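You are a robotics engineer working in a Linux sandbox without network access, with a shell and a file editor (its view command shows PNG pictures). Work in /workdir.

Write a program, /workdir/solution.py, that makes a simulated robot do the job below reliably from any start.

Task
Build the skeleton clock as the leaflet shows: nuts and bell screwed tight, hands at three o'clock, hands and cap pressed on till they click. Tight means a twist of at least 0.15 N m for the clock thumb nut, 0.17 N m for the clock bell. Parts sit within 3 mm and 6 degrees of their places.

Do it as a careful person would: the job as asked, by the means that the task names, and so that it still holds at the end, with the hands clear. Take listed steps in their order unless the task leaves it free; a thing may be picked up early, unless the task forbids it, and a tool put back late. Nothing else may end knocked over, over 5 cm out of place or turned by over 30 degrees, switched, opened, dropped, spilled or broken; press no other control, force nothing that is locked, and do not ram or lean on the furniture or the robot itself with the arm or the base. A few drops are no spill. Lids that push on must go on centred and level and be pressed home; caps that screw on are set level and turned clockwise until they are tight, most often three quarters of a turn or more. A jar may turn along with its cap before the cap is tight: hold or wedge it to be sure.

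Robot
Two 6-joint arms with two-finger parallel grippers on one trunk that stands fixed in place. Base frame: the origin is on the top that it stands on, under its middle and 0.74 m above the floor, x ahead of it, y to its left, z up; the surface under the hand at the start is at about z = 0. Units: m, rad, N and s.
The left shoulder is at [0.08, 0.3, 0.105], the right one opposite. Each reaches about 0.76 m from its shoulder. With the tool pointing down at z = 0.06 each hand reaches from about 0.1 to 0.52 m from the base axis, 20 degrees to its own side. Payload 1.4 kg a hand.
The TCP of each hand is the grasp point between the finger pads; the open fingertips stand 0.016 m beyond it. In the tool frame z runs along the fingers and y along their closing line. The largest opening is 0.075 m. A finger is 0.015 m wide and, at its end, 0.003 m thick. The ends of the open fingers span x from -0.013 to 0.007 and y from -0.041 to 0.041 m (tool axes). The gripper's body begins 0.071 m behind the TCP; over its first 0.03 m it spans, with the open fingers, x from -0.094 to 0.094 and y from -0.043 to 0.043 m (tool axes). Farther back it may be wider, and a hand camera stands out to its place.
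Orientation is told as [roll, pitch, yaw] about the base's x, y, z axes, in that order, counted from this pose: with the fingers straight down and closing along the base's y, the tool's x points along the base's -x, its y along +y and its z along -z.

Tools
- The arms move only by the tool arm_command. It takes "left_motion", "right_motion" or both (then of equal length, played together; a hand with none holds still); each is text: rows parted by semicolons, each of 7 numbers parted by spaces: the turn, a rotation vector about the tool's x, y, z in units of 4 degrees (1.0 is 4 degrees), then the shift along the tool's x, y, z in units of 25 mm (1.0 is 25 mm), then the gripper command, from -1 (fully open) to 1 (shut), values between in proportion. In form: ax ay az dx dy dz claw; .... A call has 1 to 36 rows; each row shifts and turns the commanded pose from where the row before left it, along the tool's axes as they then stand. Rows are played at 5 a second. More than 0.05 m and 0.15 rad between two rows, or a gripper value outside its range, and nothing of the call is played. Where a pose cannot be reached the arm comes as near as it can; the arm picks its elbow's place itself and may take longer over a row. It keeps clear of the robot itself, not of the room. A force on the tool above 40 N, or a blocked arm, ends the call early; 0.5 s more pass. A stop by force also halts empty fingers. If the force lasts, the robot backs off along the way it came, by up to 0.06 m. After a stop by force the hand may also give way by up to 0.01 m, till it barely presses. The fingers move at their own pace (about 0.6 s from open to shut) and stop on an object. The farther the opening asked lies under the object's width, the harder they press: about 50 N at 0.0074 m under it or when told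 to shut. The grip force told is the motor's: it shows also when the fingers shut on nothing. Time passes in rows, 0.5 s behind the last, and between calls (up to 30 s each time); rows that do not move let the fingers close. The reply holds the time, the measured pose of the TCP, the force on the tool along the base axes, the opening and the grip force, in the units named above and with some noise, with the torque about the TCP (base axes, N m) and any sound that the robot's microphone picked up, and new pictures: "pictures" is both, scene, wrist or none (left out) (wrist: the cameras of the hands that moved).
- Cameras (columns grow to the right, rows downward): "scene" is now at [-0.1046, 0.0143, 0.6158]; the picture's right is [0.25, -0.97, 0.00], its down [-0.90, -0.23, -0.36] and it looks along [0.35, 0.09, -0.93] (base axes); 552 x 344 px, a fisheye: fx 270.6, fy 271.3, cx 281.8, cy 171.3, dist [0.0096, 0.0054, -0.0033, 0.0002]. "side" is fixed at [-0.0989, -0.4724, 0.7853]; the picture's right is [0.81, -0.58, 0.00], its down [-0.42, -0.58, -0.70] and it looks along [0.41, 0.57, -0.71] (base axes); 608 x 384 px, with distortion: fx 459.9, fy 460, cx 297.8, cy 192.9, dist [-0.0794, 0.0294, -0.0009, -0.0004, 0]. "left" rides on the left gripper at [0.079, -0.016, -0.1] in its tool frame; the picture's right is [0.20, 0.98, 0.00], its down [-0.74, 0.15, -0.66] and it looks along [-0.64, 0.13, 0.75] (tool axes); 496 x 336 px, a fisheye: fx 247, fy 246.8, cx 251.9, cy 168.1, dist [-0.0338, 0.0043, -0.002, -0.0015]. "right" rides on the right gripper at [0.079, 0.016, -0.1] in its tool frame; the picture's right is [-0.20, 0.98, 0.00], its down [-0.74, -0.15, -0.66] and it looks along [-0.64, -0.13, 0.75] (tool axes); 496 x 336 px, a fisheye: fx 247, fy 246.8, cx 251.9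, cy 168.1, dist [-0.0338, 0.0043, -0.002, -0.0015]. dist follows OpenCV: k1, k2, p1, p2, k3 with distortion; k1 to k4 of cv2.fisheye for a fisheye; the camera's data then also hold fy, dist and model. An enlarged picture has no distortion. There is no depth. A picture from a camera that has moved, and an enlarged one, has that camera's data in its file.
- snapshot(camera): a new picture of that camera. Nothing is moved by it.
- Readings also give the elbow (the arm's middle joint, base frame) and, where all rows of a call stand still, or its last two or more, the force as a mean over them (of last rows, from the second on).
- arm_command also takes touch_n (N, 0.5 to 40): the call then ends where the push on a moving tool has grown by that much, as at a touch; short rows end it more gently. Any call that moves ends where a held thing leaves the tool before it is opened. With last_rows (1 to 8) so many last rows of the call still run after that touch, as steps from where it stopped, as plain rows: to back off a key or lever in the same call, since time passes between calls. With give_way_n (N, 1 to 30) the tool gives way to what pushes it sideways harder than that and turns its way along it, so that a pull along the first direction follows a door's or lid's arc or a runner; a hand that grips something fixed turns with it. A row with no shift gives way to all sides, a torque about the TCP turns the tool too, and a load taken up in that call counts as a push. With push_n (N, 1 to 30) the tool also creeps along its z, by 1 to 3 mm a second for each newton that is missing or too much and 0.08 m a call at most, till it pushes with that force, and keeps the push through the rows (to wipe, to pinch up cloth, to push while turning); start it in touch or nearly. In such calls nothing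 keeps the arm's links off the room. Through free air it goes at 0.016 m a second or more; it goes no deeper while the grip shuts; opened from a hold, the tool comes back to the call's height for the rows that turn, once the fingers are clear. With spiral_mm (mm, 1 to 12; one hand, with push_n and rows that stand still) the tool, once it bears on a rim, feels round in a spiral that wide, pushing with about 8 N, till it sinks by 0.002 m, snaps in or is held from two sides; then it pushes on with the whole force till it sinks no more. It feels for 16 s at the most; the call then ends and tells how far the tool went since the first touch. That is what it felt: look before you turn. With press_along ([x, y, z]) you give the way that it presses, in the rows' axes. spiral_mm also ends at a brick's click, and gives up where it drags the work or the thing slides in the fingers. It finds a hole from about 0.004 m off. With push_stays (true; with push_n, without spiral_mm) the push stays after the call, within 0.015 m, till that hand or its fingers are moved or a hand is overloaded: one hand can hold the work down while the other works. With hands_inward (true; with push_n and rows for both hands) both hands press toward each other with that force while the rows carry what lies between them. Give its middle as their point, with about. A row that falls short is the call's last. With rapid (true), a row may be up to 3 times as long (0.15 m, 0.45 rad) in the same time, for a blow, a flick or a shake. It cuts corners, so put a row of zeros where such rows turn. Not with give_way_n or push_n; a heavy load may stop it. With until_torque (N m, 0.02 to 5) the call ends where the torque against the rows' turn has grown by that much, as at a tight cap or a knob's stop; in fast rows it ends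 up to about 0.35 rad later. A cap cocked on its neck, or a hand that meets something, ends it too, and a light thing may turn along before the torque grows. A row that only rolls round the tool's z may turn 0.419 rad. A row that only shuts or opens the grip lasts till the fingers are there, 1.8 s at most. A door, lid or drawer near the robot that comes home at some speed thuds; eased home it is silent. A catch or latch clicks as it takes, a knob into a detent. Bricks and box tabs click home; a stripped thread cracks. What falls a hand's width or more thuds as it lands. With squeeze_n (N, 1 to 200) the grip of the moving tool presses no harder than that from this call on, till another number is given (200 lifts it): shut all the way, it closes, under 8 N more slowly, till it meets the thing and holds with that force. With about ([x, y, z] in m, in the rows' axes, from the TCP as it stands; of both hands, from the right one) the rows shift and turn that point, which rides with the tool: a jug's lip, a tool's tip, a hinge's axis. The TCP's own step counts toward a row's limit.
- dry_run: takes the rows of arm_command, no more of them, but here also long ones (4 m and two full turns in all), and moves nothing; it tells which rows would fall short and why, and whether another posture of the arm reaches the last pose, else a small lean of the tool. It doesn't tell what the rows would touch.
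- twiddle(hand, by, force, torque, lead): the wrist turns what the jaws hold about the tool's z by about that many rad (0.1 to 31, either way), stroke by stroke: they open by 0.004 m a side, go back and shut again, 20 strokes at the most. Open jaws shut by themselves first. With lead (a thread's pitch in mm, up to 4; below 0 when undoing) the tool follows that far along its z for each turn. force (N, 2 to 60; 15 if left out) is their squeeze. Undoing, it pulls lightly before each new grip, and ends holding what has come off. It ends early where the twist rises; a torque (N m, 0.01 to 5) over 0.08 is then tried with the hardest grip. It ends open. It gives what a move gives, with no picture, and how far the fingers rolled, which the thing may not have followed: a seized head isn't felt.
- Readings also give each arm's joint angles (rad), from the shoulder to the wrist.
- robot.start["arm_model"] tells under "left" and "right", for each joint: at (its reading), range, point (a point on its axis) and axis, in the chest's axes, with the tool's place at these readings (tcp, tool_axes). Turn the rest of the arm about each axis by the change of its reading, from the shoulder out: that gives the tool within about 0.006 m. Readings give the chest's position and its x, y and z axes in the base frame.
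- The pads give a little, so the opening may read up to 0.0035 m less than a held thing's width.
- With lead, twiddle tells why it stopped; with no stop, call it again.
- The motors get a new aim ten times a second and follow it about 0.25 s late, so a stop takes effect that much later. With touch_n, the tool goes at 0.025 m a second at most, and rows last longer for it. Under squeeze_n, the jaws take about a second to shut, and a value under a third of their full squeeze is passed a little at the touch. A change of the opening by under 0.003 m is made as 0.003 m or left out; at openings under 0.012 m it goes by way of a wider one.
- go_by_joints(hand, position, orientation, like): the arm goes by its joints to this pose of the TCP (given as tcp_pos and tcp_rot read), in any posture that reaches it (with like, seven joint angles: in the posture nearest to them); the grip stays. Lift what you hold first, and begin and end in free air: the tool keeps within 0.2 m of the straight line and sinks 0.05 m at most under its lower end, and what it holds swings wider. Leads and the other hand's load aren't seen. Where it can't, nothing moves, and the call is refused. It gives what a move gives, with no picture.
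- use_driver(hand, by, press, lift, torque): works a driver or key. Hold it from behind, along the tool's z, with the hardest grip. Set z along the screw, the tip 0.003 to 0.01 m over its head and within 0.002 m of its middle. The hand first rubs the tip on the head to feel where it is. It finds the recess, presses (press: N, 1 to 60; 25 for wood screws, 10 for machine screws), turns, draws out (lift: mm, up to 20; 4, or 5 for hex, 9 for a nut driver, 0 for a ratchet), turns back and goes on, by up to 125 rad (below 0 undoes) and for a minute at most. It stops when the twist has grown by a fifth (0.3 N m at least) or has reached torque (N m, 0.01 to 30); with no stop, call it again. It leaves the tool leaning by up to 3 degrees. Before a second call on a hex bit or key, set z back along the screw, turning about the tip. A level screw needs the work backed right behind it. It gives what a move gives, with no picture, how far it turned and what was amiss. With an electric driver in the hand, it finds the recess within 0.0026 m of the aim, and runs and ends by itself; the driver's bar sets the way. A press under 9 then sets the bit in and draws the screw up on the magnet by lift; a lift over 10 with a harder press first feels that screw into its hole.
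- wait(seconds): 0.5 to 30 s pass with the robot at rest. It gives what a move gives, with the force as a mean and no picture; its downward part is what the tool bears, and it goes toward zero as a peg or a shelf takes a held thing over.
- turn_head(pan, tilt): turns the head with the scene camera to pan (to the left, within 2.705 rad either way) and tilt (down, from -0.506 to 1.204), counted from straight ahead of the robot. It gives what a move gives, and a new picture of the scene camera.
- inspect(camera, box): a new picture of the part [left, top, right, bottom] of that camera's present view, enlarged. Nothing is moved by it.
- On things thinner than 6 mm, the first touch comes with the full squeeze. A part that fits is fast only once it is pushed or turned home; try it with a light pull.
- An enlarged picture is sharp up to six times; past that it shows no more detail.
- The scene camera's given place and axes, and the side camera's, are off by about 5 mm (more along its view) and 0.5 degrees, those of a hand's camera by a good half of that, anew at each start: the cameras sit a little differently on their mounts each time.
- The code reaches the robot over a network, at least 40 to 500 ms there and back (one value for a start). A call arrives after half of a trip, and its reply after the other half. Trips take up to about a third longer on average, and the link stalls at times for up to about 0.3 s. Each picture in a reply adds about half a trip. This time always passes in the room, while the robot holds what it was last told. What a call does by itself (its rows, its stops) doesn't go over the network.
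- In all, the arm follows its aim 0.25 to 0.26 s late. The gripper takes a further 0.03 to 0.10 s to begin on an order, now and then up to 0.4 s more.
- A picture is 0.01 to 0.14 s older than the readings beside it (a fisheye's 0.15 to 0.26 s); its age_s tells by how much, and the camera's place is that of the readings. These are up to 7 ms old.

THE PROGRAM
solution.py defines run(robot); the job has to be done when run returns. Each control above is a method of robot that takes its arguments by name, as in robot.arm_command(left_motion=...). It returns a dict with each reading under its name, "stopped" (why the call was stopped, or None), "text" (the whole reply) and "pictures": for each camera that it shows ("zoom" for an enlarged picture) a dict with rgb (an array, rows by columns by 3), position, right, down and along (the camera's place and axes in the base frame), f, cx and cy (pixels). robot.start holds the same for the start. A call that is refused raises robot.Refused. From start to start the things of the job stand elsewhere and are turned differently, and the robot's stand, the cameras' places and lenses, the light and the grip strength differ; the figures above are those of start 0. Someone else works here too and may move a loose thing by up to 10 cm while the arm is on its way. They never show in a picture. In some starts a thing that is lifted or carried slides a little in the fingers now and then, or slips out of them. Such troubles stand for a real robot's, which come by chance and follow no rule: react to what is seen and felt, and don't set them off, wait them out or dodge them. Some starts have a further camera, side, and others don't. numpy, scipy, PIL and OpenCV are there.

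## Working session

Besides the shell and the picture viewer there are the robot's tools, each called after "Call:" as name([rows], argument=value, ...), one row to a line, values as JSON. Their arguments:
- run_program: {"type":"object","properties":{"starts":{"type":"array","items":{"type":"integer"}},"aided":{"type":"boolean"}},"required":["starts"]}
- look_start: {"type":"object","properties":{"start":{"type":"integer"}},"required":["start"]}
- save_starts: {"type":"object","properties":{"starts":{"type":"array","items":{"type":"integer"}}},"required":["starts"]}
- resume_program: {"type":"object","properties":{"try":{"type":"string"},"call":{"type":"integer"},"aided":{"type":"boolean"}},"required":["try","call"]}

Start 0 reads:
t: 0.0
left_tcp_pos: [0.399, 0.2966, 0.1168]
left_tcp_rot: [-0.007, -0.007, 0.007]
left_contact_force: [-1.4, -0.5, -1.1]
left_wrist_torque: [-0.02, -0.02, -0.01]
left_finger_gap: 0.075
left_grasp_force: 0.1
left_joint angles: [0.005, 0.428, 0.0, 1.333, 1.372, 1.564, 0.012]
left_elbow: [0.19, 0.2989, 0.3451]
right_tcp_pos: [0.3892, -0.2192, 0.1308]
right_tcp_rot: [0.007, -0.005, 0.009]
right_contact_force: [-0.4, -0.4, 0.5]
right_wrist_torque: [0.06, -0.05, 0.0]
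right_finger_gap: 0.075
right_grasp_force: 0.1
right_joint angles: [0.211, 0.428, 0.0, 1.279, 1.428, 1.564, 0.202]
right_elbow: [0.1869, -0.2731, 0.345]
chest position: [-0.0001, 0.0001, 0.1049]
chest axes: [[1.0, 0.0, 0.0], [0.0, 1.0, 0.0], [0.0, 0.0, 1.0]]
head pan, tilt: [0.251, 1.201]
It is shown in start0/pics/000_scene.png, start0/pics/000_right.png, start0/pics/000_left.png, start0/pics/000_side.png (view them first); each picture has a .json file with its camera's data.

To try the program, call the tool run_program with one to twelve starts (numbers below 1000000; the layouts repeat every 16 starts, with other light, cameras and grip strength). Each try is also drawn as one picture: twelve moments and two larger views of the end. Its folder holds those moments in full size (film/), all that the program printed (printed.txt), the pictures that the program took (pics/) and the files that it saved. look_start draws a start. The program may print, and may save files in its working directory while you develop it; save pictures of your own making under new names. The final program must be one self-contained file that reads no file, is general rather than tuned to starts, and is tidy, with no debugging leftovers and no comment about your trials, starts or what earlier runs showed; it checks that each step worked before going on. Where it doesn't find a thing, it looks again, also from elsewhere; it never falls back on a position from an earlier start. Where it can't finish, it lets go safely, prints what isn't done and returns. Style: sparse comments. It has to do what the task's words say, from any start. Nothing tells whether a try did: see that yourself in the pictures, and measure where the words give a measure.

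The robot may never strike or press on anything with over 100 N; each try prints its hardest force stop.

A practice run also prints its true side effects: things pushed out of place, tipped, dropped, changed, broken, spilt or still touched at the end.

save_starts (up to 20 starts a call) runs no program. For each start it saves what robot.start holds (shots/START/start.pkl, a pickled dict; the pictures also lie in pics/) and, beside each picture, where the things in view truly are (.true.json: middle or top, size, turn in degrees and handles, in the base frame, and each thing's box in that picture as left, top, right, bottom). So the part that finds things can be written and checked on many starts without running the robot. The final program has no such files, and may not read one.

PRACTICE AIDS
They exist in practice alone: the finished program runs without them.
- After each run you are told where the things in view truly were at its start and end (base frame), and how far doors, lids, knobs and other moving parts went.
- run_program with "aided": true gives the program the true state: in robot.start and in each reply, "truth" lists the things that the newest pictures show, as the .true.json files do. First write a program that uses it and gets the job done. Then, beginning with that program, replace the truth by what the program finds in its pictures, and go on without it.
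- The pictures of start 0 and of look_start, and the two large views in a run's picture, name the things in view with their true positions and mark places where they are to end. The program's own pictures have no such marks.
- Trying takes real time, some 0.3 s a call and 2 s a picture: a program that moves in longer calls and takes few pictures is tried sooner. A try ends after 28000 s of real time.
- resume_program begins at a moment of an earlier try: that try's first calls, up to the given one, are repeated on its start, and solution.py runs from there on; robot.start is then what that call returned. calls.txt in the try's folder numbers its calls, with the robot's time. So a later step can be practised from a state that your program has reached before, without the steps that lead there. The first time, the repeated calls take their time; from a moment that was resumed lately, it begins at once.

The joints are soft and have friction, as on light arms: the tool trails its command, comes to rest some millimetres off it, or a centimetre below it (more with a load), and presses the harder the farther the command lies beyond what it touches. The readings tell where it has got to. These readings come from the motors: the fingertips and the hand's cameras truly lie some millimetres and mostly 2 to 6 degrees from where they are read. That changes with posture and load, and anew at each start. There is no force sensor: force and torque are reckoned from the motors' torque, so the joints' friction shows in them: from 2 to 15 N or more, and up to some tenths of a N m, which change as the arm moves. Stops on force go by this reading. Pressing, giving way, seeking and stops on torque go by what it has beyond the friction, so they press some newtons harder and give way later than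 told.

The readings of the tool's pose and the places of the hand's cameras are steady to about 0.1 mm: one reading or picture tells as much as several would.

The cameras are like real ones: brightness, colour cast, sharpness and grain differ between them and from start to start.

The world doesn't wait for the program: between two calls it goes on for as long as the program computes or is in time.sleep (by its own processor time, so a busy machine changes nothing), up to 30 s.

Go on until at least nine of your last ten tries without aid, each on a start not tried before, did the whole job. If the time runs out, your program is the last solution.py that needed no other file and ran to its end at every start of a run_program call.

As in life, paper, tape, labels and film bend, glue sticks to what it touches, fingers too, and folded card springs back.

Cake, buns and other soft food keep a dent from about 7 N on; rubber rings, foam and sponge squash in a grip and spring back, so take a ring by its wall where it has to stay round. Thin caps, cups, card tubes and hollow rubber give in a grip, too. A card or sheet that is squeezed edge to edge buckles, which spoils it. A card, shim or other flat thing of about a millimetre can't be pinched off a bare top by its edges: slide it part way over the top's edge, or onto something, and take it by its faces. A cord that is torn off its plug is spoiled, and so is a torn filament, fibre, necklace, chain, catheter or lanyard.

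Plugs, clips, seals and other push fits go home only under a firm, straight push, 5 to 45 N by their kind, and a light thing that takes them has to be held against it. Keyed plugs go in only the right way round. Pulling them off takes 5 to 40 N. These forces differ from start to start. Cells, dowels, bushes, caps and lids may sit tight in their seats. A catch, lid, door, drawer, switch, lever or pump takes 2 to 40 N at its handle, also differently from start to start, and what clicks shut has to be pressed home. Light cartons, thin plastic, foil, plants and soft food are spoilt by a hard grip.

```bash
cd /workdir; ls -laR . | head -50; nproc; free -g; python3 -c "import numpy, scipy, cv2, PIL; print(numpy.__version__, scipy.__version__, cv2.__version__, PIL.__version__)"; for f in start0/pics/*.json; do echo $f; cat $f; echo; done
```

```text
.:
total 16
drwxr-xr-x  4 agent agent 4096 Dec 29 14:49 .
drwxr-xr-x 22 root  root  4096 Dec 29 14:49 ..
drwxr-xr-x  2 agent agent 4096 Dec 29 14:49 pics
drwxr-xr-x  3 agent agent 4096 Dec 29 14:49 start0

./pics:
total 8
drwxr-xr-x 2 agent agent 4096 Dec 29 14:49 .
drwxr-xr-x 4 agent agent 4096 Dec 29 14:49 ..

./start0:
total 12
drwxr-xr-x 3 agent agent 4096 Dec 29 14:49 .
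drwxr-xr-x 4 agent agent 4096 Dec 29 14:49 ..
drwxr-xr-x 2 agent agent 4096 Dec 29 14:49 pics

./start0/pics:
total 1200
drwxr-xr-x 2 agent agent   4096 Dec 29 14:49 .
drwxr-xr-x 3 agent agent   4096 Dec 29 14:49 ..
-rw-r--r-- 1 agent agent    276 Jan  1  1970 000_left.json
-rw-r--r-- 1 agent agent 259794 Jan  1  1970 000_left.png
-rw-r--r-- 1 agent agent    275 Jan  1  1970 000_right.json
-rw-r--r-- 1 agent agent 239927 Jan  1  1970 000_right.png
-rw-r--r-- 1 agent agent    273 Jan  1  1970 000_scene.json
-rw-r--r-- 1 agent agent 298112 Jan  1  1970 000_scene.png
-rw-r--r-- 1 agent agent    280 Jan  1  1970 000_side.json
-rw-r--r-- 1 agent agent 399756 Jan  1  1970 000_side.png
2
               total        used        free      shared  buff/cache   available
Mem:               3           0           3           0           0           3
Swap:              0           0           0
2.3.5 1.16.1 4.12.0 12.3.0
start0/pics/000_left.json
{"position": [0.3202, 0.2808, 0.2168], "right": [-0.2096, 0.9777, -0.0096], "down": [0.7337, 0.1638, 0.6595], "along": [0.6464, 0.1312, -0.7517], "f": 247.0, "cx": 251.9, "cy": 168.1, "fy": 246.8, "dist": [-0.0338, 0.0043, -0.002, -0.0015], "model": "fisheye", "age_s": 0.243}
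start0/pics/000_right.json
{"position": [0.3105, -0.2044, 0.2309], "right": [0.1938, 0.981, 0.0068], "down": [0.7369, -0.1502, 0.6591], "along": [0.6476, -0.1227, -0.752], "f": 247.0, "cx": 251.9, "cy": 168.1, "fy": 246.8, "dist": [-0.0338, 0.0043, -0.002, -0.0015], "model": "fisheye", "age_s": 0.205}
start0/pics/000_scene.json
{"position": [-0.1046, 0.0143, 0.6158], "right": [0.2486, -0.9686, 0.0], "down": [-0.9028, -0.2317, -0.3624], "along": [0.351, 0.0901, -0.932], "f": 270.6, "cx": 281.8, "cy": 171.3, "fy": 271.3, "dist": [0.0096, 0.0054, -0.0033, 0.0002], "model": "fisheye", "age_s": 0.189}
start0/pics/000_side.json
{"position": [-0.0989, -0.4724, 0.7853], "right": [0.8136, -0.5814, 0.0], "down": [-0.4156, -0.5817, -0.6993], "along": [0.4065, 0.5689, -0.7149], "f": 459.9, "cx": 297.8, "cy": 192.9, "fy": 460.0, "dist": [-0.0794, 0.0294, -0.0009, -0.0004, 0], "model": "radial", "age_s": 0.029}
```

View /workdir/start0/pics/000_scene.png

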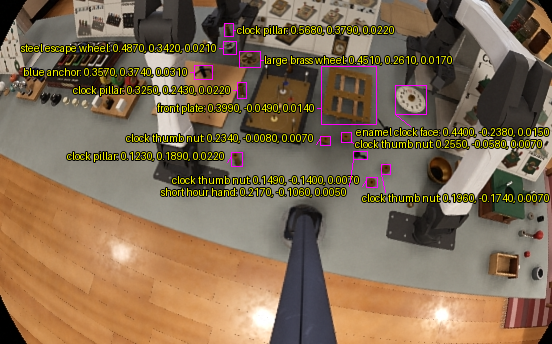

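View /workdir/start0/pics/000_right.png

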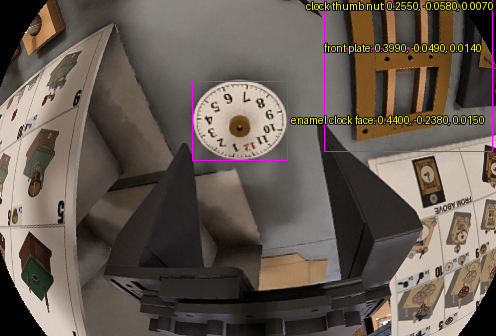

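View /workdir/start0/pics/000_left.png

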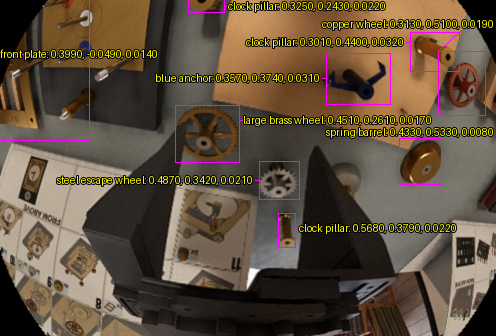

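View /workdir/start0/pics/000_side.png

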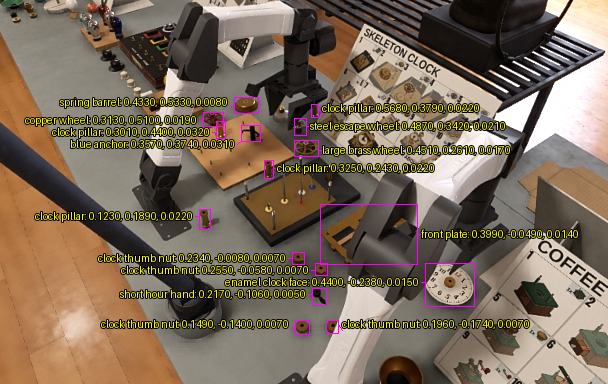

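Call:
save_starts(starts=[0,1,2,3,4,5,6,7,8,9,10,11,12,13,14,15])

```text
shots/0: start.pkl, pics/000_scene.true.json, pics/000_right.true.json, pics/000_left.true.json, pics/000_side.true.json
shots/1: start.pkl, pics/000_scene.true.json, pics/000_right.true.json, pics/000_left.true.json, pics/000_side.true.json
shots/2: start.pkl, pics/000_scene.true.json, pics/000_right.true.json, pics/000_left.true.json, pics/000_side.true.json
shots/3: start.pkl, pics/000_scene.true.json, pics/000_right.true.json, pics/000_left.true.json, pics/000_side.true.json
shots/4: start.pkl, pics/000_scene.true.json, pics/000_right.true.json, pics/000_left.true.json, pics/000_side.true.json
shots/5: start.pkl, pics/000_scene.true.json, pics/000_right.true.json, pics/000_left.true.json, pics/000_side.true.json
shots/6: start.pkl, pics/000_scene.true.json, pics/000_right.true.json, pics/000_left.true.json, pics/000_side.true.json
shots/7: start.pkl, pics/000_scene.true.json, pics/000_right.true.json, pics/000_left.true.json, pics/000_side.true.json
shots/8: start.pkl, pics/000_scene.true.json, pics/000_right.true.json, pics/000_left.true.json, pics/000_side.true.json
shots/9: start.pkl, pics/000_scene.true.json, pics/000_right.true.json, pics/000_left.true.json, pics/000_side.true.json
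shots/10: start.pkl, pics/000_scene.true.json, pics/000_right.true.json, pics/000_left.true.json, pics/000_side.true.json
shots/11: start.pkl, pics/000_scene.true.json, pics/000_right.true.json, pics/000_left.true.json, pics/000_side.true.json
shots/12: start.pkl, pics/000_scene.true.json, pics/000_right.true.json, pics/000_left.true.json, pics/000_side.true.json
shots/13: start.pkl, pics/000_scene.true.json, pics/000_right.true.json, pics/000_left.true.json, pics/000_side.true.json
shots/14: start.pkl, pics/000_scene.true.json, pics/000_right.true.json, pics/000_left.true.json, pics/000_side.true.json
shots/15: start.pkl, pics/000_scene.true.json, pics/000_right.true.json, pics/000_left.true.json, pics/000_side.true.json
```

```bash
cd /workdir; ls shots/0 shots/0/pics; cat shots/0/pics/000_scene.true.json; echo; cat shots/0/pics/000_left.true.json; echo; python3 -c "
import pickle
s=pickle.load(open('shots/0/start.pkl','rb'))
for k,v in s.items():
    if k=='pictures':
        for c,p in v.items(): print(c,{a:(b if a!='rgb' else b.shape) for a,b in p.items()})
    else: print(k,repr(v))
"
```

```text
shots/0:
pics
start.pkl

shots/0/pics:
000_left.json
000_left.png
000_left.true.json
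000_right.json
000_right.png
000_right.true.json
000_scene.json
000_scene.png
000_scene.true.json
000_side.json
000_side.png
000_side.true.json
{"time_s": 0.0, "things": [{"name": "spring barrel", "centre": [0.433, 0.533, 0.008], "size": [0.066, 0.065, 0.016], "yaw": -98.0, "tilt": 0, "foot_top_z": [0.0, 0.016]}, {"name": "large brass wheel", "centre": [0.451, 0.261, 0.017], "size": [0.06, 0.058, 0.034], "yaw": -78.0, "tilt": 0, "foot_top_z": [0.0, 0.034], "box": [239, 51, 260, 67]}, {"name": "copper wheel", "centre": [0.313, 0.51, 0.019], "size": [0.052, 0.05, 0.038], "yaw": 5.0, "tilt": 0, "foot_top_z": [0.0, 0.038]}, {"name": "steel escape wheel", "centre": [0.487, 0.342, 0.021], "size": [0.039, 0.038, 0.042], "yaw": 39.0, "tilt": 0, "foot_top_z": [0.0, 0.042], "box": [223, 41, 236, 54]}, {"name": "blue anchor", "centre": [0.357, 0.374, 0.031], "size": [0.05, 0.026, 0.042], "yaw": -57.0, "tilt": 0, "foot_top_z": [0.01, 0.052], "box": [194, 65, 212, 79]}, {"name": "clock pillar", "centre": [0.568, 0.379, 0.022], "size": [0.018, 0.018, 0.044], "yaw": -91.0, "tilt": 0, "foot_top_z": [0.0, 0.044], "box": [224, 23, 233, 36]}, {"name": "clock pillar", "centre": [0.123, 0.189, 0.022], "size": [0.018, 0.018, 0.044], "yaw": -168.0, "tilt": 0, "foot_top_z": [0.0, 0.044], "box": [231, 152, 242, 166]}, {"name": "clock pillar", "centre": [0.301, 0.44, 0.032], "size": [0.018, 0.018, 0.044], "yaw": 16.0, "tilt": 0, "foot_top_z": [0.01, 0.054]}, {"name": "clock pillar", "centre": [0.325, 0.243, 0.022], "size": [0.018, 0.018, 0.044], "yaw": 53.0, "tilt": 0, "foot_top_z": [0.0, 0.044], "box": [237, 82, 246, 98]}, {"name": "front plate", "centre": [0.399, -0.049, 0.014], "size": [0.132, 0.176, 0.003], "yaw": -88.0, "tilt": 0, "foot_top_z": [0.012, 0.015], "box": [321, 66, 376, 124]}, {"name":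 "enamel clock face", "centre": [0.44, -0.238, 0.015], "size": [0.096, 0.094, 0.017], "yaw": -83.0, "tilt": 0, "foot_top_z": [0.006, 0.023], "box": [395, 85, 426, 114]}, {"name": "clock thumb nut", "centre": [0.234, -0.008, 0.007], "size": [0.024, 0.024, 0.014], "yaw": -46.0, "tilt": 0, "foot_top_z": [0.0, 0.014], "box": [320, 136, 330, 145]}, {"name": "clock thumb nut", "centre": [0.255, -0.058, 0.007], "size": [0.024, 0.024, 0.014], "yaw": -97.0, "tilt": 0, "foot_top_z": [0.0, 0.014], "box": [341, 132, 351, 142]}, {"name": "clock thumb nut", "centre": [0.149, -0.14, 0.007], "size": [0.024, 0.024, 0.014], "yaw": 91.0, "tilt": 0, "foot_top_z": [0.0, 0.014], "box": [366, 177, 377, 187]}, {"name": "clock thumb nut", "centre": [0.196, -0.174, 0.007], "size": [0.024, 0.024, 0.014], "yaw": 27.0, "tilt": 0, "foot_top_z": [0.0, 0.014], "box": [381, 164, 390, 174]}, {"name": "short hour hand", "centre": [0.217, -0.106, 0.005], "size": [0.038, 0.016, 0.01], "yaw": -90.0, "tilt": 0, "foot_top_z": [0.0, 0.01], "box": [353, 151, 367, 159]}]}
{"time_s": 0.0, "things": [{"name": "spring barrel", "centre": [0.433, 0.533, 0.008], "size": [0.066, 0.065, 0.016], "yaw": -98.0, "tilt": 0, "foot_top_z": [0.0, 0.016], "box": [399, 138, 441, 184]}, {"name": "large brass wheel", "centre": [0.451, 0.261, 0.017], "size": [0.06, 0.058, 0.034], "yaw": -78.0, "tilt": 0, "foot_top_z": [0.0, 0.034], "box": [175, 105, 239, 162]}, {"name": "copper wheel", "centre": [0.313, 0.51, 0.019], "size": [0.052, 0.05, 0.038], "yaw": 5.0, "tilt": 0, "foot_top_z": [0.0, 0.038], "box": [438, 51, 485, 115]}, {"name": "steel escape wheel", "centre": [0.487, 0.342, 0.021], "size": [0.039, 0.038, 0.042], "yaw": 39.0, "tilt": 0, "foot_top_z": [0.0, 0.042], "box": [259, 161, 299, 199]}, {"name": "blue anchor", "centre": [0.357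, 0.374, 0.031], "size": [0.05, 0.026, 0.042], "yaw": -57.0, "tilt": 0, "foot_top_z": [0.01, 0.052], "box": [326, 53, 390, 104]}, {"name": "clock pillar", "centre": [0.568, 0.379, 0.022], "size": [0.018, 0.018, 0.044], "yaw": -91.0, "tilt": 0, "foot_top_z": [0.0, 0.044], "box": [278, 213, 295, 247]}, {"name": "clock pillar", "centre": [0.123, 0.189, 0.022], "size": [0.018, 0.018, 0.044], "yaw": -168.0, "tilt": 0, "foot_top_z": [0.0, 0.044]}, {"name": "clock pillar", "centre": [0.301, 0.44, 0.032], "size": [0.018, 0.018, 0.044], "yaw": 16.0, "tilt": 0, "foot_top_z": [0.01, 0.054], "box": [410, 32, 459, 71]}, {"name": "clock pillar", "centre": [0.325, 0.243, 0.022], "size": [0.018, 0.018, 0.044], "yaw": 53.0, "tilt": 0, "foot_top_z": [0.0, 0.044], "box": [188, -15, 224, 12]}, {"name": "front plate", "centre": [0.399, -0.049, 0.014], "size": [0.132, 0.176, 0.003], "yaw": -88.0, "tilt": 0, "foot_top_z": [0.012, 0.015], "box": [-15, -37, 89, 140]}, {"name": "enamel clock face", "centre": [0.44, -0.238, 0.015], "size": [0.096, 0.094, 0.017], "yaw": -83.0, "tilt": 0, "foot_top_z": [0.006, 0.023]}, {"name": "clock thumb nut", "centre": [0.234, -0.008, 0.007], "size": [0.024, 0.024, 0.014], "yaw": -46.0, "tilt": 0, "foot_top_z": [0.0, 0.014]}, {"name": "clock thumb nut", "centre": [0.255, -0.058, 0.007], "size": [0.024, 0.024, 0.014], "yaw": -97.0, "tilt": 0, "foot_top_z": [0.0, 0.014]}, {"name": "clock thumb nut", "centre": [0.149, -0.14, 0.007], "size": [0.024, 0.024, 0.014], "yaw": 91.0, "tilt": 0, "foot_top_z": [0.0, 0.014]}, {"name": "clock thumb nut", "centre": [0.196, -0.174, 0.007], "size": [0.024, 0.024, 0.014], "yaw": 27.0, "tilt": 0, "foot_top_z": [0.0, 0.014]}, {"name": "short hour hand", "centre": [0.217, -0.106, 0.005], "size": [0.038, 0.016, 0.01], "yaw": -90.0, "tilt":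 0, "foot_top_z": [0.0, 0.01]}]}
stopped None
text 't: 0.0\nleft_tcp_pos: [0.399, 0.2966, 0.1168]\nleft_tcp_rot: [-0.007, -0.007, 0.007]\nleft_contact_force: [-1.4, -0.5, -1.1]\nleft_wrist_torque: [-0.02, -0.02, -0.01]\nleft_finger_gap: 0.075\nleft_grasp_force: 0.1\nleft_joint angles: [0.005, 0.428, 0.0, 1.333, 1.372, 1.564, 0.012]\nleft_elbow: [0.19, 0.2989, 0.3451]\nright_tcp_pos: [0.3892, -0.2192, 0.1308]\nright_tcp_rot: [0.007, -0.005, 0.009]\nright_contact_force: [-0.4, -0.4, 0.5]\nright_wrist_torque: [0.06, -0.05, 0.0]\nright_finger_gap: 0.075\nright_grasp_force: 0.1\nright_joint angles: [0.211, 0.428, 0.0, 1.279, 1.428, 1.564, 0.202]\nright_elbow: [0.1869, -0.2731, 0.345]\nchest position: [-0.0001, 0.0001, 0.1049]\nchest axes: [[1.0, 0.0, 0.0], [0.0, 1.0, 0.0], [0.0, 0.0, 1.0]]\nhead pan, tilt: [0.251, 1.201]'
t 0.0
left_tcp_pos [0.399, 0.2966, 0.1168]
left_tcp_rot [-0.007, -0.007, 0.007]
left_contact_force [-1.4, -0.5, -1.1]
left_wrist_torque [-0.02, -0.02, -0.01]
left_finger_gap 0.075
left_grasp_force 0.1
left_joint angles [0.005, 0.428, 0.0, 1.333, 1.372, 1.564, 0.012]
left_elbow [0.19, 0.2989, 0.3451]
right_tcp_pos [0.3892, -0.2192, 0.1308]
right_tcp_rot [0.007, -0.005, 0.009]
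right_contact_force [-0.4, -0.4, 0.5]
right_wrist_torque [0.06, -0.05, 0.0]
right_finger_gap 0.075
right_grasp_force 0.1
right_joint angles [0.211, 0.428, 0.0, 1.279, 1.428, 1.564, 0.202]
right_elbow [0.1869, -0.2731, 0.345]
chest position [-0.0001, 0.0001, 0.1049]
chest axes [[1.0, 0.0, 0.0], [0.0, 1.0, 0.0], [0.0, 0.0, 1.0]]
head pan, tilt [0.251, 1.201]
scene {'position': array([-0.1046,  0.0143,  0.6158]), 'right': array([ 0.2486, -0.9686,  0.    ]), 'down': array([-0.9028, -0.2317, -0.3624]), 'along': array([ 0.351 ,  0.0901, -0.932 ]), 'f': 270.6, 'cx': 281.8, 'cy': 171.3, 'fy': 271.3, 'dist': array([ 0.0096,  0.0054, -0.0033,  0.0002]), 'model': 'fisheye', 'age_s': 0.189, 'rgb': (344, 552, 3)}
right {'position': array([ 0.3105, -0.2044,  0.2309]), 'right': array([0.1938, 0.981 , 0.0068]), 'down': array([ 0.7369, -0.1502,  0.6591]), 'along': array([ 0.6476, -0.1227, -0.752 ]), 'f': 247.0, 'cx': 251.9, 'cy': 168.1, 'fy': 246.8, 'dist': array([-0.0338,  0.0043, -0.002 , -0.0015]), 'model': 'fisheye', 'age_s': 0.205, 'rgb': (336, 496, 3)}
left {'position': array([0.3202, 0.2808, 0.2168]), 'right': array([-0.2096,  0.9777, -0.0096]), 'down': array([0.7337, 0.1638, 0.6595]), 'along': array([ 0.6464,  0.1312, -0.7517]), 'f': 247.0, 'cx': 251.9, 'cy': 168.1, 'fy': 246.8, 'dist': array([-0.0338,  0.0043, -0.002 , -0.0015]), 'model': 'fisheye', 'age_s': 0.243, 'rgb': (336, 496, 3)}
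side {'position': array([-0.0989, -0.4724,  0.7853]), 'right': array([ 0.8136, -0.5814,  0.    ]), 'down': array([-0.4156, -0.5817, -0.6993]), 'along': array([ 0.4065,  0.5689, -0.7149]), 'f': 459.9, 'cx': 297.8, 'cy': 192.9, 'fy': 460.0, 'dist': array([-0.0794,  0.0294, -0.0009, -0.0004,  0.    ]), 'model': 'radial', 'age_s': 0.029, 'rgb': (384, 608, 3)}
arm_model {'left': {'at': [0.00454, 0.42848, 0.0, 1.33413, 1.37253, 1.56329, 0.01152], 'range': [[-2.58309, 3.01942], [-1.53589, 2.05949], [0.0, 0.0], [0.03491, 3.05433], [-1.53589, 1.53589], [0.03491, 3.10669], [-2.05949, 2.05949]], 'point': [[0.06, 0.3, -0.0409], [0.08, 0.2999, 0.0], [0.08, 0.2999, 0.0], [0.1897, 0.2994, 0.2402], [0.4416, 0.2982, 0.2524], [0.4816, 0.2981, 0.1787], [0.4423, 0.298, 0.1431]], 'axis': [[0.0, 0.0, -1.0], [0.0045, 1.0, 0.0], [0.0, 0.0, 0.0], [0.0045, 1.0, 0.0], [0.0045, 1.0, 0.0], [1.0, -0.0045, 0.0067], [-0.0066, 0.0076, 1.0]], 'slides': [False, False, False, False, False, False, False], 'tcp': [0.3992, 0.2967, 0.0118], 'tool_axes': [[-1.0, -0.007, -0.0066], [-0.0069, 0.9999, -0.0076], [0.0066, -0.0076, -1.0]]}, 'right': {'at': [0.21171, 0.42778, 0.0, 1.27968, 1.4275, 1.56469, 0.20228], 'range': [[-2.58309, 3.01942], [-1.53589, 2.05949], [0.0, 0.0], [0.03491, 3.05433], [-1.53589, 1.53589], [0.03491, 3.10669], [-2.05949, 2.05949]], 'point': [[0.06, -0.3, -0.0409], [0.0795, -0.2958, 0.0], [0.0795, -0.2958, 0.0], [0.1866, -0.2728, 0.2402], [0.4319, -0.2201, 0.2663], [0.471, -0.2117, 0.1926], [0.4326, -0.2197, 0.157]], 'axis': [[0.0, 0.0, 1.0], [-0.2101, 0.9777, 0.0], [0.0, 0.0, 0.0], [-0.2101, 0.9777, 0.0], [-0.2101, 0.9777, 0.0], [-0.9777, -0.2101, -0.0066], [0.0052, 0.0074, -1.0]], 'slides': [False, False, False, False, False, False, False], 'tcp': [0.3893, -0.2192, 0.0258], 'tool_axes': [[-0.9999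, -0.0095, -0.0053], [-0.0095, 0.9999, 0.0074], [0.0052, 0.0074, -1.0]]}}
```

```bash
cd /workdir; python3 -c "
import json,glob,pickle
for s in range(16):
    T={}
    st=pickle.load(open(f'shots/{s}/start.pkl','rb'))
    print('== start',s, list(st['pictures']), st['head pan, tilt'], st['left_tcp_pos'], st['right_tcp_pos'], st['chest position'], st['pictures']['scene']['position'])
    for f in glob.glob(f'shots/{s}/pics/*.true.json'):
        for t in json.load(open(f))['things']:
            T[(t['name'],tuple(t['centre']) if 'centre' in t else None)]=t
    for t in T.values():
        print('  ',{k:v for k,v in t.items() if k!='box'})
" | sed "s/'//g" | cut -c1-200 | head -150
```

```text
== start 0 [scene, right, left, side] [0.251, 1.201] [0.399, 0.2966, 0.1168] [0.3892, -0.2192, 0.1308] [-0.0001, 0.0001, 0.1049] [-0.1046  0.0143  0.6158]
   {name: spring barrel, centre: [0.433, 0.533, 0.008], size: [0.066, 0.065, 0.016], yaw: -98.0, tilt: 0, foot_top_z: [0.0, 0.016]}
   {name: large brass wheel, centre: [0.451, 0.261, 0.017], size: [0.06, 0.058, 0.034], yaw: -78.0, tilt: 0, foot_top_z: [0.0, 0.034]}
   {name: copper wheel, centre: [0.313, 0.51, 0.019], size: [0.052, 0.05, 0.038], yaw: 5.0, tilt: 0, foot_top_z: [0.0, 0.038]}
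   {name: steel escape wheel, centre: [0.487, 0.342, 0.021], size: [0.039, 0.038, 0.042], yaw: 39.0, tilt: 0, foot_top_z: [0.0, 0.042]}
   {name: blue anchor, centre: [0.357, 0.374, 0.031], size: [0.05, 0.026, 0.042], yaw: -57.0, tilt: 0, foot_top_z: [0.01, 0.052]}
   {name: clock pillar, centre: [0.568, 0.379, 0.022], size: [0.018, 0.018, 0.044], yaw: -91.0, tilt: 0, foot_top_z: [0.0, 0.044]}
   {name: clock pillar, centre: [0.123, 0.189, 0.022], size: [0.018, 0.018, 0.044], yaw: -168.0, tilt: 0, foot_top_z: [0.0, 0.044]}
   {name: clock pillar, centre: [0.301, 0.44, 0.032], size: [0.018, 0.018, 0.044], yaw: 16.0, tilt: 0, foot_top_z: [0.01, 0.054]}
   {name: clock pillar, centre: [0.325, 0.243, 0.022], size: [0.018, 0.018, 0.044], yaw: 53.0, tilt: 0, foot_top_z: [0.0, 0.044]}
   {name: front plate, centre: [0.399, -0.049, 0.014], size: [0.132, 0.176, 0.003], yaw: -88.0, tilt: 0, foot_top_z: [0.012, 0.015]}
   {name: enamel clock face, centre: [0.44, -0.238, 0.015], size: [0.096, 0.094, 0.017], yaw: -83.0, tilt: 0, foot_top_z: [0.006, 0.023]}
   {name: clock thumb nut, centre: [0.234, -0.008, 0.007], size: [0.024, 0.024, 0.014], yaw: -46.0, tilt: 0, foot_top_z: [0.0, 0.014]}
   {name: clock thumb nut, centre: [0.255, -0.058, 0.007], size: [0.024, 0.024, 0.014], yaw: -97.0, tilt: 0, foot_top_z: [0.0, 0.014]}
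   {name: clock thumb nut, centre: [0.149, -0.14, 0.007], size: [0.024, 0.024, 0.014], yaw: 91.0, tilt: 0, foot_top_z: [0.0, 0.014]}
   {name: clock thumb nut, centre: [0.196, -0.174, 0.007], size: [0.024, 0.024, 0.014], yaw: 27.0, tilt: 0, foot_top_z: [0.0, 0.014]}
   {name: short hour hand, centre: [0.217, -0.106, 0.005], size: [0.038, 0.016, 0.01], yaw: -90.0, tilt: 0, foot_top_z: [0.0, 0.01]}
== start 1 [scene, right, left, side] [0.099, 1.201] [0.4, 0.2965, 0.1315] [0.3006, -0.2413, 0.1304] [-0.0002, 0.0001, 0.1051] [-0.1031  0.0057  0.6158]
   {name: spring barrel, centre: [0.391, 0.449, 0.018], size: [0.066, 0.065, 0.016], yaw: -68.0, tilt: 0, foot_top_z: [0.01, 0.026]}
   {name: large brass wheel, centre: [0.473, 0.346, 0.017], size: [0.06, 0.058, 0.034], yaw: 117.0, tilt: 0, foot_top_z: [0.0, 0.034]}
   {name: copper wheel, centre: [0.5, 0.552, 0.019], size: [0.052, 0.05, 0.038], yaw: 25.0, tilt: 0, foot_top_z: [0.0, 0.038]}
   {name: steel escape wheel, centre: [0.056, 0.441, 0.021], size: [0.039, 0.038, 0.042], yaw: -34.0, tilt: 0, foot_top_z: [0.0, 0.042]}
   {name: blue anchor, centre: [0.274, 0.414, 0.031], size: [0.05, 0.026, 0.042], yaw: -64.0, tilt: 0, foot_top_z: [0.01, 0.052]}
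   {name: clock pillar, centre: [0.417, 0.523, 0.032], size: [0.018, 0.018, 0.044], yaw: -146.0, tilt: 0, foot_top_z: [0.01, 0.054]}
   {name: clock pillar, centre: [0.462, 0.42, 0.022], size: [0.018, 0.018, 0.044], yaw: -85.0, tilt: 0, foot_top_z: [0.0, 0.044]}
   {name: clock pillar, centre: [0.133, 0.589, 0.022], size: [0.018, 0.018, 0.044], yaw: -105.0, tilt: 0, foot_top_z: [0.0, 0.044]}
   {name: clock pillar, centre: [0.357, 0.346, 0.032], size: [0.018, 0.018, 0.044], yaw: -78.0, tilt: 0, foot_top_z: [0.01, 0.054]}
   {name: front plate, centre: [0.405, -0.009, 0.014], size: [0.132, 0.176, 0.003], yaw: -80.0, tilt: 0, foot_top_z: [0.012, 0.015]}
   {name: enamel clock face, centre: [0.43, -0.199, 0.015], size: [0.096, 0.094, 0.017], yaw: -102.0, tilt: 0, foot_top_z: [0.006, 0.023]}
   {name: clock thumb nut, centre: [0.159, 0.108, 0.007], size: [0.024, 0.024, 0.014], yaw: 180.0, tilt: 0, foot_top_z: [0.0, 0.014]}
   {name: clock thumb nut, centre: [0.146, 0.01, 0.007], size: [0.024, 0.024, 0.014], yaw: -115.0, tilt: 0, foot_top_z: [0.0, 0.014]}
   {name: clock thumb nut, centre: [0.154, -0.037, 0.007], size: [0.024, 0.024, 0.014], yaw: 11.0, tilt: 0, foot_top_z: [0.0, 0.014]}
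   {name: clock thumb nut, centre: [0.24, -0.042, 0.007], size: [0.024, 0.024, 0.014], yaw: -111.0, tilt: 0, foot_top_z: [0.0, 0.014]}
   {name: short hour hand, centre: [0.236, -0.18, 0.005], size: [0.038, 0.016, 0.01], yaw: -76.0, tilt: 0, foot_top_z: [0.0, 0.01]}
== start 2 [scene, right, left, side] [0.246, 1.201] [0.1574, 0.5373, 0.1347] [0.3007, -0.2416, 0.1305] [0.0001, 0.0001, 0.1051] [-0.1045  0.0139  0.6158]
   {name: spring barrel, centre: [0.358, 0.515, 0.018], size: [0.066, 0.065, 0.016], yaw: -60.0, tilt: 0, foot_top_z: [0.01, 0.026]}
   {name: large brass wheel, centre: [0.452, 0.653, 0.017], size: [0.06, 0.058, 0.034], yaw: 89.0, tilt: 0, foot_top_z: [0.0, 0.034]}
   {name: copper wheel, centre: [0.26, 0.367, 0.029], size: [0.052, 0.05, 0.038], yaw: 115.0, tilt: 0, foot_top_z: [0.01, 0.048]}
   {name: steel escape wheel, centre: [0.375, 0.639, 0.021], size: [0.039, 0.038, 0.042], yaw: 96.0, tilt: 0, foot_top_z: [0.0, 0.042]}
   {name: blue anchor, centre: [0.342, 0.094, 0.021], size: [0.05, 0.026, 0.042], yaw: -132.0, tilt: 0, foot_top_z: [0.0, 0.042]}
   {name: clock pillar, centre: [0.444, 0.59, 0.022], size: [0.018, 0.018, 0.044], yaw: 1.0, tilt: 0, foot_top_z: [0.0, 0.044]}
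   {name: clock pillar, centre: [0.454, 0.354, 0.022], size: [0.018, 0.018, 0.044], yaw: 88.0, tilt: 0, foot_top_z: [0.0, 0.044]}
   {name: clock pillar, centre: [0.463, 0.409, 0.022], size: [0.018, 0.018, 0.044], yaw: 108.0, tilt: 0, foot_top_z: [0.0, 0.044]}
   {name: clock pillar, centre: [0.452, 0.502, 0.022], size: [0.018, 0.018, 0.044], yaw: -134.0, tilt: 0, foot_top_z: [0.0, 0.044]}
   {name: front plate, centre: [0.411, 0.049, 0.014], size: [0.132, 0.176, 0.003], yaw: -95.0, tilt: 0, foot_top_z: [0.012, 0.015]}
   {name: enamel clock face, centre: [0.434, -0.103, 0.015], size: [0.096, 0.094, 0.017], yaw: -76.0, tilt: 0, foot_top_z: [0.006, 0.023]}
   {name: clock thumb nut, centre: [0.273, 0.062, 0.007], size: [0.024, 0.024, 0.014], yaw: 11.0, tilt: 0, foot_top_z: [0.0, 0.014]}
   {name: clock thumb nut, centre: [0.182, 0.038, 0.007], size: [0.024, 0.024, 0.014], yaw: -171.0, tilt: 0, foot_top_z: [0.0, 0.014]}
   {name: clock thumb nut, centre: [0.037, 0.088, 0.007], size: [0.024, 0.024, 0.014], yaw: -77.0, tilt: 0, foot_top_z: [0.0, 0.014]}
   {name: clock thumb nut, centre: [0.239, 0.012, 0.007], size: [0.024, 0.024, 0.014], yaw: -49.0, tilt: 0, foot_top_z: [0.0, 0.014]}
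   {name: short hour hand, centre: [0.257, -0.079, 0.005], size: [0.038, 0.016, 0.01], yaw: -23.0, tilt: 0, foot_top_z: [0.0, 0.01]}
== start 3 [scene, right, left, side] [-0.065, 1.201] [0.3995, 0.2964, 0.1363] [0.3895, -0.2188, 0.1307] [-0.0001, 0.0, 0.1051] [-0.1029 -0.0038  0.6159]
   {name: spring barrel, centre: [0.363, 0.442, 0.018], size: [0.066, 0.065, 0.016], yaw: 140.0, tilt: 0, foot_top_z: [0.01, 0.026]}
   {name: large brass wheel, centre: [0.446, 0.336, 0.027], size: [0.06, 0.058, 0.034], yaw: -58.0, tilt: 0, foot_top_z: [0.01, 0.044]}
   {name: copper wheel, centre: [0.158, 0.318, 0.019], size: [0.052, 0.05, 0.038], yaw: 79.0, tilt: 0, foot_top_z: [0.0, 0.038]}
   {name: steel escape wheel, centre: [0.178, 0.513, 0.021], size: [0.039, 0.038, 0.042], yaw: -100.0, tilt: 0, foot_top_z: [0.0, 0.042]}
   {name: blue anchor, centre: [0.118, 0.182, 0.021], size: [0.05, 0.026, 0.042], yaw: 65.0, tilt: 0, foot_top_z: [0.0, 0.042]}
   {name: clock pillar, centre: [0.252, 0.34, 0.032], size: [0.018, 0.018, 0.044], yaw: -96.0, tilt: 0, foot_top_z: [0.01, 0.054]}
   {name: clock pillar, centre: [0.439, 0.254, 0.022], size: [0.018, 0.018, 0.044], yaw: -130.0, tilt: 0, foot_top_z: [0.0, 0.044]}
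   {name: clock pillar, centre: [0.343, 0.35, 0.032], size: [0.018, 0.018, 0.044], yaw: -69.0, tilt: 0, foot_top_z: [0.01, 0.054]}
   {name: clock pillar, centre: [0.343, 0.27, 0.008], size: [0.018, 0.018, 0.044], yaw: 0.0, tilt: 90, foot_top_z: [-0.003, 0.02]}
   {name: front plate, centre: [0.356, -0.048, 0.014], size: [0.132, 0.176, 0.003], yaw: -94.0, tilt: 0, foot_top_z: [0.012, 0.015]}
   {name: enamel clock face, centre: [0.431, -0.261, 0.01], size: [0.096, 0.094, 0.017], yaw: -172.0, tilt: 9, foot_top_z: [-0.007, 0.027]}
   {name: clock thumb nut, centre: [0.22, -0.031, 0.007], size: [0.024, 0.024, 0.014], yaw: 130.0, tilt: 0, foot_top_z: [0.0, 0.014]}
   {name: clock thumb nut, centre: [0.057, 0.079, 0.007], size: [0.024, 0.024, 0.014], yaw: 124.0, tilt: 0, foot_top_z: [0.0, 0.014]}
   {name: clock thumb nut, centre: [0.228, -0.196, 0.007], size: [0.024, 0.024, 0.014], yaw: -115.0, tilt: 0, foot_top_z: [0.0, 0.014]}
   {name: clock thumb nut, centre: [0.116, -0.159, 0.007], size: [0.024, 0.024, 0.014], yaw: -32.0, tilt: 0, foot_top_z: [0.0, 0.014]}
   {name: short hour hand, centre: [0.212, -0.08, 0.005], size: [0.038, 0.016, 0.01], yaw: 12.0, tilt: 0, foot_top_z: [0.0, 0.01]}
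== start 4 [scene, right, left, side] [0.234, 1.14] [0.3998, 0.2965, 0.1368] [0.3896, -0.2188, 0.131] [-0.0, -0.0001, 0.1049] [-0.0999  0.0144  0.6194]
   {name: spring barrel, centre: [0.466, 0.549, 0.008], size: [0.066, 0.065, 0.016], yaw: -134.0, tilt: 0, foot_top_z: [0.0, 0.016]}
   {name: large brass wheel, centre: [0.071, 0.131, 0.017], size: [0.06, 0.058, 0.034], yaw: -91.0, tilt: 0, foot_top_z: [0.0, 0.034]}
   {name: copper wheel, centre: [0.245, 0.428, 0.029], size: [0.052, 0.05, 0.038], yaw: -79.0, tilt: 0, foot_top_z: [0.01, 0.048]}
   {name: steel escape wheel, centre: [0.244, 0.344, 0.031], size: [0.039, 0.038, 0.042], yaw: -173.0, tilt: 0, foot_top_z: [0.01, 0.052]}
   {name: blue anchor, centre: [0.488, 0.402, 0.021], size: [0.05, 0.026, 0.042], yaw: -163.0, tilt: 0, foot_top_z: [0.0, 0.042]}
   {name: clock pillar, centre: [0.374, 0.415, 0.032], size: [0.018, 0.018, 0.044], yaw: -134.0, tilt: 0, foot_top_z: [0.01, 0.054]}
   {name: clock pillar, centre: [0.124, 0.416, 0.022], size: [0.018, 0.018, 0.044], yaw: 125.0, tilt: 0, foot_top_z: [0.0, 0.044]}
   {name: clock pillar, centre: [0.227, 0.284, 0.032], size: [0.018, 0.018, 0.044], yaw: -46.0, tilt: 0, foot_top_z: [0.01, 0.054]}
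   {name: clock pillar, centre: [0.195, 0.538, 0.022], size: [0.018, 0.018, 0.044], yaw: -9.0, tilt: 0, foot_top_z: [0.0, 0.044]}
   {name: front plate, centre: [0.402, -0.056, 0.014], size: [0.132, 0.176, 0.003], yaw: -85.0, tilt: 0, foot_top_z: [0.012, 0.015]}
   {name: enamel clock face, centre: [0.418, -0.23, 0.015], size: [0.096, 0.094, 0.017], yaw: -75.0, tilt: 0, foot_top_z: [0.006, 0.023]}
   {name: clock thumb nut, centre: [0.261, 0.011, 0.007], size: [0.024, 0.024, 0.014], yaw: -77.0, tilt: 0, foot_top_z: [0.0, 0.014]}
   {name: clock thumb nut, centre: [0.197, -0.074, 0.007], size: [0.024, 0.024, 0.014], yaw: 118.0, tilt: 0, foot_top_z: [0.0, 0.014]}
   {name: clock thumb nut, centre: [0.222, -0.126, 0.007], size: [0.024, 0.024, 0.014], yaw: 64.0, tilt: 0, foot_top_z: [0.0, 0.014]}
   {name: clock thumb nut, centre: [0.047, -0.126, 0.007], size: [0.024, 0.024, 0.014], yaw: -112.0, tilt: 0, foot_top_z: [0.0, 0.014]}
   {name: short hour hand, centre: [0.301, -0.228, 0.005], size: [0.038, 0.016, 0.01], yaw: -87.0, tilt: 0, foot_top_z: [0.0, 0.01]}
== start 5 [scene, right, left, side] [-0.079, 1.026] [0.1571, 0.537, 0.1325] [0.3891, -0.2188, 0.1308] [-0.0002, -0.0, 0.1049] [-0.0904 -0.0055  0.6269]
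   {name: spring barrel, centre: [0.274, 0.519, 0.008], size: [0.066, 0.065, 0.016], yaw: 80.0, tilt: 0, foot_top_z: [0.0, 0.016]}
   {name: large brass wheel, centre: [0.174, 0.284, 0.017], size: [0.06, 0.058, 0.034], yaw: -20.0, tilt: 0, foot_top_z: [0.0, 0.034]}
   {name: copper wheel, centre: [0.122, 0.411, 0.019], size: [0.052, 0.05, 0.038], yaw: -8.0, tilt: 0, foot_top_z: [0.0, 0.038]}
   {name: steel escape wheel, centre: [0.539, 0.474, 0.021], size: [0.039, 0.038, 0.042], yaw: 23.0, tilt: 0, foot_top_z: [0.0, 0.042]}
   {name: blue anchor, centre: [0.277, 0.368, 0.031], size: [0.05, 0.026, 0.042], yaw: -56.0, tilt: 0, foot_top_z: [0.01, 0.052]}
   {name: clock pillar, centre: [0.349, 0.59, 0.022], size: [0.018, 0.018, 0.044], yaw: -111.0, tilt: 0, foot_top_z: [0.0, 0.044]}
   {name: clock pillar, centre: [0.353, 0.409, 0.032], size: [0.018, 0.018, 0.044], yaw: -94.0, tilt: 0, foot_top_z: [0.01, 0.054]}
   {name: clock pillar, centre: [0.437, 0.302, 0.032], size: [0.018, 0.018, 0.044], yaw: -4.0, tilt: 0, foot_top_z: [0.01, 0.054]}
   {name: clock pillar, centre: [0.381, 0.541, 0.022], size: [0.018, 0.018, 0.044], yaw: -10.0, tilt: 0, foot_top_z: [0.0, 0.044]}
   {name: front plate, centre: [0.38, -0.055, 0.014], size: [0.132, 0.176, 0.003], yaw: -90.0, tilt: 0, foot_top_z: [0.012, 0.015]}
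   {name: enamel clock face, centre: [0.424, -0.231, 0.015], size: [0.096, 0.094, 0.017], yaw: -102.0, tilt: 0, foot_top_z: [0.006, 0.023]}
   {name: clock thumb nut, centre: [0.094, 0.131, 0.007], size: [0.024, 0.024, 0.014], yaw: 161.0, tilt: 0, foot_top_z: [0.0, 0.014]}
   {name: clock thumb nut, centre: [0.174, -0.079, 0.007], size: [0.024, 0.024, 0.014], yaw: 45.0, tilt: 0, foot_top_z: [0.0, 0.014]}
   {name: clock thumb nut, centre: [0.204, -0.139, 0.007], size: [0.024, 0.024, 0.014], yaw: -9.0, tilt: 0, foot_top_z: [0.0, 0.014]}
   {name: clock thumb nut, centre: [0.144, -0.13, 0.007], size: [0.024, 0.024, 0.014], yaw: 125.0, tilt: 0, foot_top_z: [0.0, 0.014]}
   {name: short hour hand, centre: [0.206, -0.209, 0.005], size: [0.038, 0.016, 0.01], yaw: -109.0, tilt: 0, foot_top_z: [0.0, 0.01]}
== start 6 [scene, right, left, side] [-0.019, 1.201] [0.3996, 0.2968, 0.1345] [0.3894, -0.219, 0.1309] [-0.0, 0.0002, 0.1049] [-0.1028 -0.0011  0.6158]
   {name: spring barrel, centre: [0.367, 0.535, 0.008], size: [0.066, 0.065, 0.016], yaw: 173.0, tilt: 0, foot_top_z: [0.0, 0.016]}
   {name: large brass wheel, centre: [0.467, 0.405, 0.017], size: [0.06, 0.058, 0.034], yaw: 83.0, tilt: 0, foot_top_z: [0.0, 0.034]}
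   {name: copper wheel, centre: [0.453, 0.318, 0.019], size: [0.052, 0.05, 0.038], yaw: -136.0, tilt: 0, foot_top_z: [0.0, 0.038]}
   {name: steel escape wheel, centre: [0.258, 0.518, 0.021], size: [0.039, 0.038, 0.042], yaw: -83.0, tilt: 0, foot_top_z: [0.0, 0.042]}
   {name: blue anchor, centre: [0.112, 0.467, 0.021], size: [0.05, 0.026, 0.042], yaw: -16.0, tilt: 0, foot_top_z: [0.0, 0.042]}
   {name: clock pillar, centre: [0.037, 0.467, 0.022], size: [0.018, 0.018, 0.044], yaw: -33.0, tilt: 0, foot_top_z: [0.0, 0.044]}
   {name: clock pillar, centre: [0.145, 0.201, 0.022], size: [0.018, 0.018, 0.044], yaw: 55.0, tilt: 0, foot_top_z: [0.0, 0.044]}
   {name: clock pillar, centre: [0.35, 0.312, 0.032], size: [0.018, 0.018, 0.044], yaw: 131.0, tilt: 0, foot_top_z: [0.01, 0.054]}
   {name: clock pillar, centre: [0.272, 0.251, 0.032], size: [0.018, 0.018, 0.044], yaw: -31.0, tilt: 0, foot_top_z: [0.01, 0.054]}
   {name: front plate, centre: [0.381, -0.047, 0.014], size: [0.132, 0.176, 0.003], yaw: -87.0, tilt: 0, foot_top_z: [0.012, 0.015]}
   {name: enamel clock face, centre: [0.414, -0.248, 0.015], size: [0.096, 0.094, 0.017], yaw: -84.0, tilt: 0, foot_top_z: [0.006, 0.023]}
   {name: clock thumb nut, centre: [0.115, 0.032, 0.007], size: [0.024, 0.024, 0.014], yaw: 43.0, tilt: 0, foot_top_z: [0.0, 0.014]}
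   {name: clock thumb nut, centre: [0.164, 0.056, 0.007], size: [0.024, 0.024, 0.014], yaw: -147.0, tilt: 0, foot_top_z: [0.0, 0.014]}
   {name: clock thumb nut, centre: [0.188, -0.011, 0.007], size: [0.024, 0.024, 0.014], yaw: -99.0, tilt: 0, foot_top_z: [0.0, 0.014]}
   {name: clock thumb nut, centre: [0.059, -0.071, 0.007], size: [0.024, 0.024, 0.014], yaw: 68.0, tilt: 0, foot_top_z: [0.0, 0.014]}
   {name: short hour hand, centre: [0.173, -0.119, 0.005], size: [0.038, 0.016, 0.01], yaw: -156.0, tilt: 0, foot_top_z: [0.0, 0.01]}
== start 7 [scene, right, left, side] [0.691, 1.201] [0.3996, 0.2964, 0.1354] [0.301, -0.242, 0.1304] [0.0, 0.0001, 0.1049] [-0.1159  0.0364  0.6158]
   {name: spring barrel, centre: [0.206, 0.618, 0.008], size: [0.066, 0.065, 0.016], yaw: 86.0, tilt: 0, foot_top_z: [0.0, 0.016]}
   {name: large brass wheel, centre: [0.397, 0.544, 0.027], size: [0.06, 0.058, 0.034], yaw: 21.0, tilt: 0, foot_top_z: [0.01, 0.044]}
   {name: copper wheel, centre: [0.077, 0.449, 0.019], size: [0.052, 0.05, 0.038], yaw: -34.0, tilt: 0, foot_top_z: [0.0, 0.038]}
   {name: steel escape wheel, centre: [0.364, 0.375, 0.031], size: [0.039, 0.038, 0.042], yaw: 158.0, tilt: 0, foot_top_z: [0.01, 0.052]}
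   {name: blue anchor, centre: [0.356, 0.098, 0.021], size: [0.05, 0.026, 0.042], yaw: -134.0, tilt: 0, foot_top_z: [0.0, 0.042]}
   {name: clock pillar, centre: [-0.002, 0.486, 0.022], size: [0.018, 0.018, 0.044], yaw: -71.0, tilt: 0, foot_top_z: [0.0, 0.044]}
   {name: clock pillar, centre: [0.305, 0.622, 0.022], size: [0.018, 0.018, 0.044], yaw: 66.0, tilt: 0, foot_top_z: [0.0, 0.044]}
   {name: clock pillar, centre: [0.295, 0.491, 0.032], size: [0.018, 0.018, 0.044], yaw: -90.0, tilt: 0, foot_top_z: [0.01, 0.054]}
   {name: clock pillar, centre: [0.146, 0.211, 0.022], size: [0.018, 0.018, 0.044], yaw: 24.0, tilt: 0, foot_top_z: [0.0, 0.044]}
   {name: front plate, centre: [0.39, 0.057, 0.014], size: [0.132, 0.176, 0.003], yaw: -91.0, tilt: 0, foot_top_z: [0.012, 0.015]}
   {name: enamel clock face, centre: [0.502, -0.087, 0.011], size: [0.096, 0.094, 0.017], yaw: -167.0, tilt: 5, foot_top_z: [-0.002, 0.024]}
   {name: clock thumb nut, centre: [0.22, 0.067, 0.007], size: [0.024, 0.024, 0.014], yaw: 143.0, tilt: 0, foot_top_z: [0.0, 0.014]}
   {name: clock thumb nut, centre: [0.104, 0.131, 0.007], size: [0.024, 0.024, 0.014], yaw: -48.0, tilt: 0, foot_top_z: [0.0, 0.014]}
   {name: clock thumb nut, centre: [0.113, -0.01, 0.007], size: [0.024, 0.024, 0.014], yaw: -119.0, tilt: 0, foot_top_z: [0.0, 0.014]}
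   {name: clock thumb nut, centre: [0.227, 0.017, 0.007], size: [0.024, 0.024, 0.014], yaw: 67.0, tilt: 0, foot_top_z: [0.0, 0.014]}
   {name: short hour hand, centre: [0.248, -0.084, 0.005], size: [0.038, 0.016, 0.01], yaw: 52.0, tilt: 0, foot_top_z: [0.0, 0.01]}
== start 8 [scene, right, left, side] [0.084, 1.201] [0.3992, 0.2965, 0.1299] [0.3894, -0.2187, 0.1307] [0.0, -0.0, 0.1049] [-0.103   0.0048  0.6158]
   {name: spring barrel, centre: [0.097, 0.504, 0.008], size: [0.066, 0.065, 0.016], yaw: 61.0, tilt: 0, foot_top_z: [0.0, 0.016]}
   {name: large brass wheel, centre: [0.411, 0.353, 0.027], size: [0.06, 0.058, 0.034], yaw: 119.0, tilt: 0, foot_top_z: [0.01, 0.044]}
   {name: copper wheel, centre: [0.416, 0.265, 0.029], size: [0.052, 0.05, 0.038], yaw: -99.0, tilt: 0, foot_top_z: [0.01, 0.048]}
   {name: steel escape wheel, centre: [0.253, 0.285, 0.031], size: [0.039, 0.038, 0.042], yaw: 4.0, tilt: 0, foot_top_z: [0.01, 0.052]}
   {name: blue anchor, centre: [0.172, 0.192, 0.021], size: [0.05, 0.026, 0.042], yaw: -92.0, tilt: 0, foot_top_z: [0.0, 0.042]}
   {name: clock pillar, centre: [0.562, 0.379, 0.022], size: [0.018, 0.018, 0.044], yaw: -11.0, tilt: 0, foot_top_z: [0.0, 0.044]}
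   {name: clock pillar, centre: [0.171, 0.381, 0.008], size: [0.018, 0.018, 0.044], yaw: -92.0, tilt: 90, foot_top_z: [-0.003, 0.02]}
   {name: clock pillar, centre: [0.174, 0.532, 0.022], size: [0.018, 0.018, 0.044], yaw: 44.0, tilt: 0, foot_top_z: [0.0, 0.044]}
   {name: clock pillar, centre: [0.5, 0.343, 0.022], size: [0.018, 0.018, 0.044], yaw: 83.0, tilt: 0, foot_top_z: [0.0, 0.044]}
   {name: front plate, centre: [0.401, -0.055, 0.014], size: [0.132, 0.176, 0.003], yaw: -99.0, tilt: 0, foot_top_z: [0.012, 0.015]}
   {name: enamel clock face, centre: [0.4, -0.21, 0.013], size: [0.096, 0.094, 0.017], yaw: -79.0, tilt: 8, foot_top_z: [-0.004, 0.03]}
   {name: clock thumb nut, centre: [0.265, -0.041, 0.007], size: [0.024, 0.024, 0.014], yaw: 31.0, tilt: 0, foot_top_z: [0.0, 0.014]}
   {name: clock thumb nut, centre: [0.201, -0.001, 0.007], size: [0.024, 0.024, 0.014], yaw: -121.0, tilt: 0, foot_top_z: [0.0, 0.014]}
```

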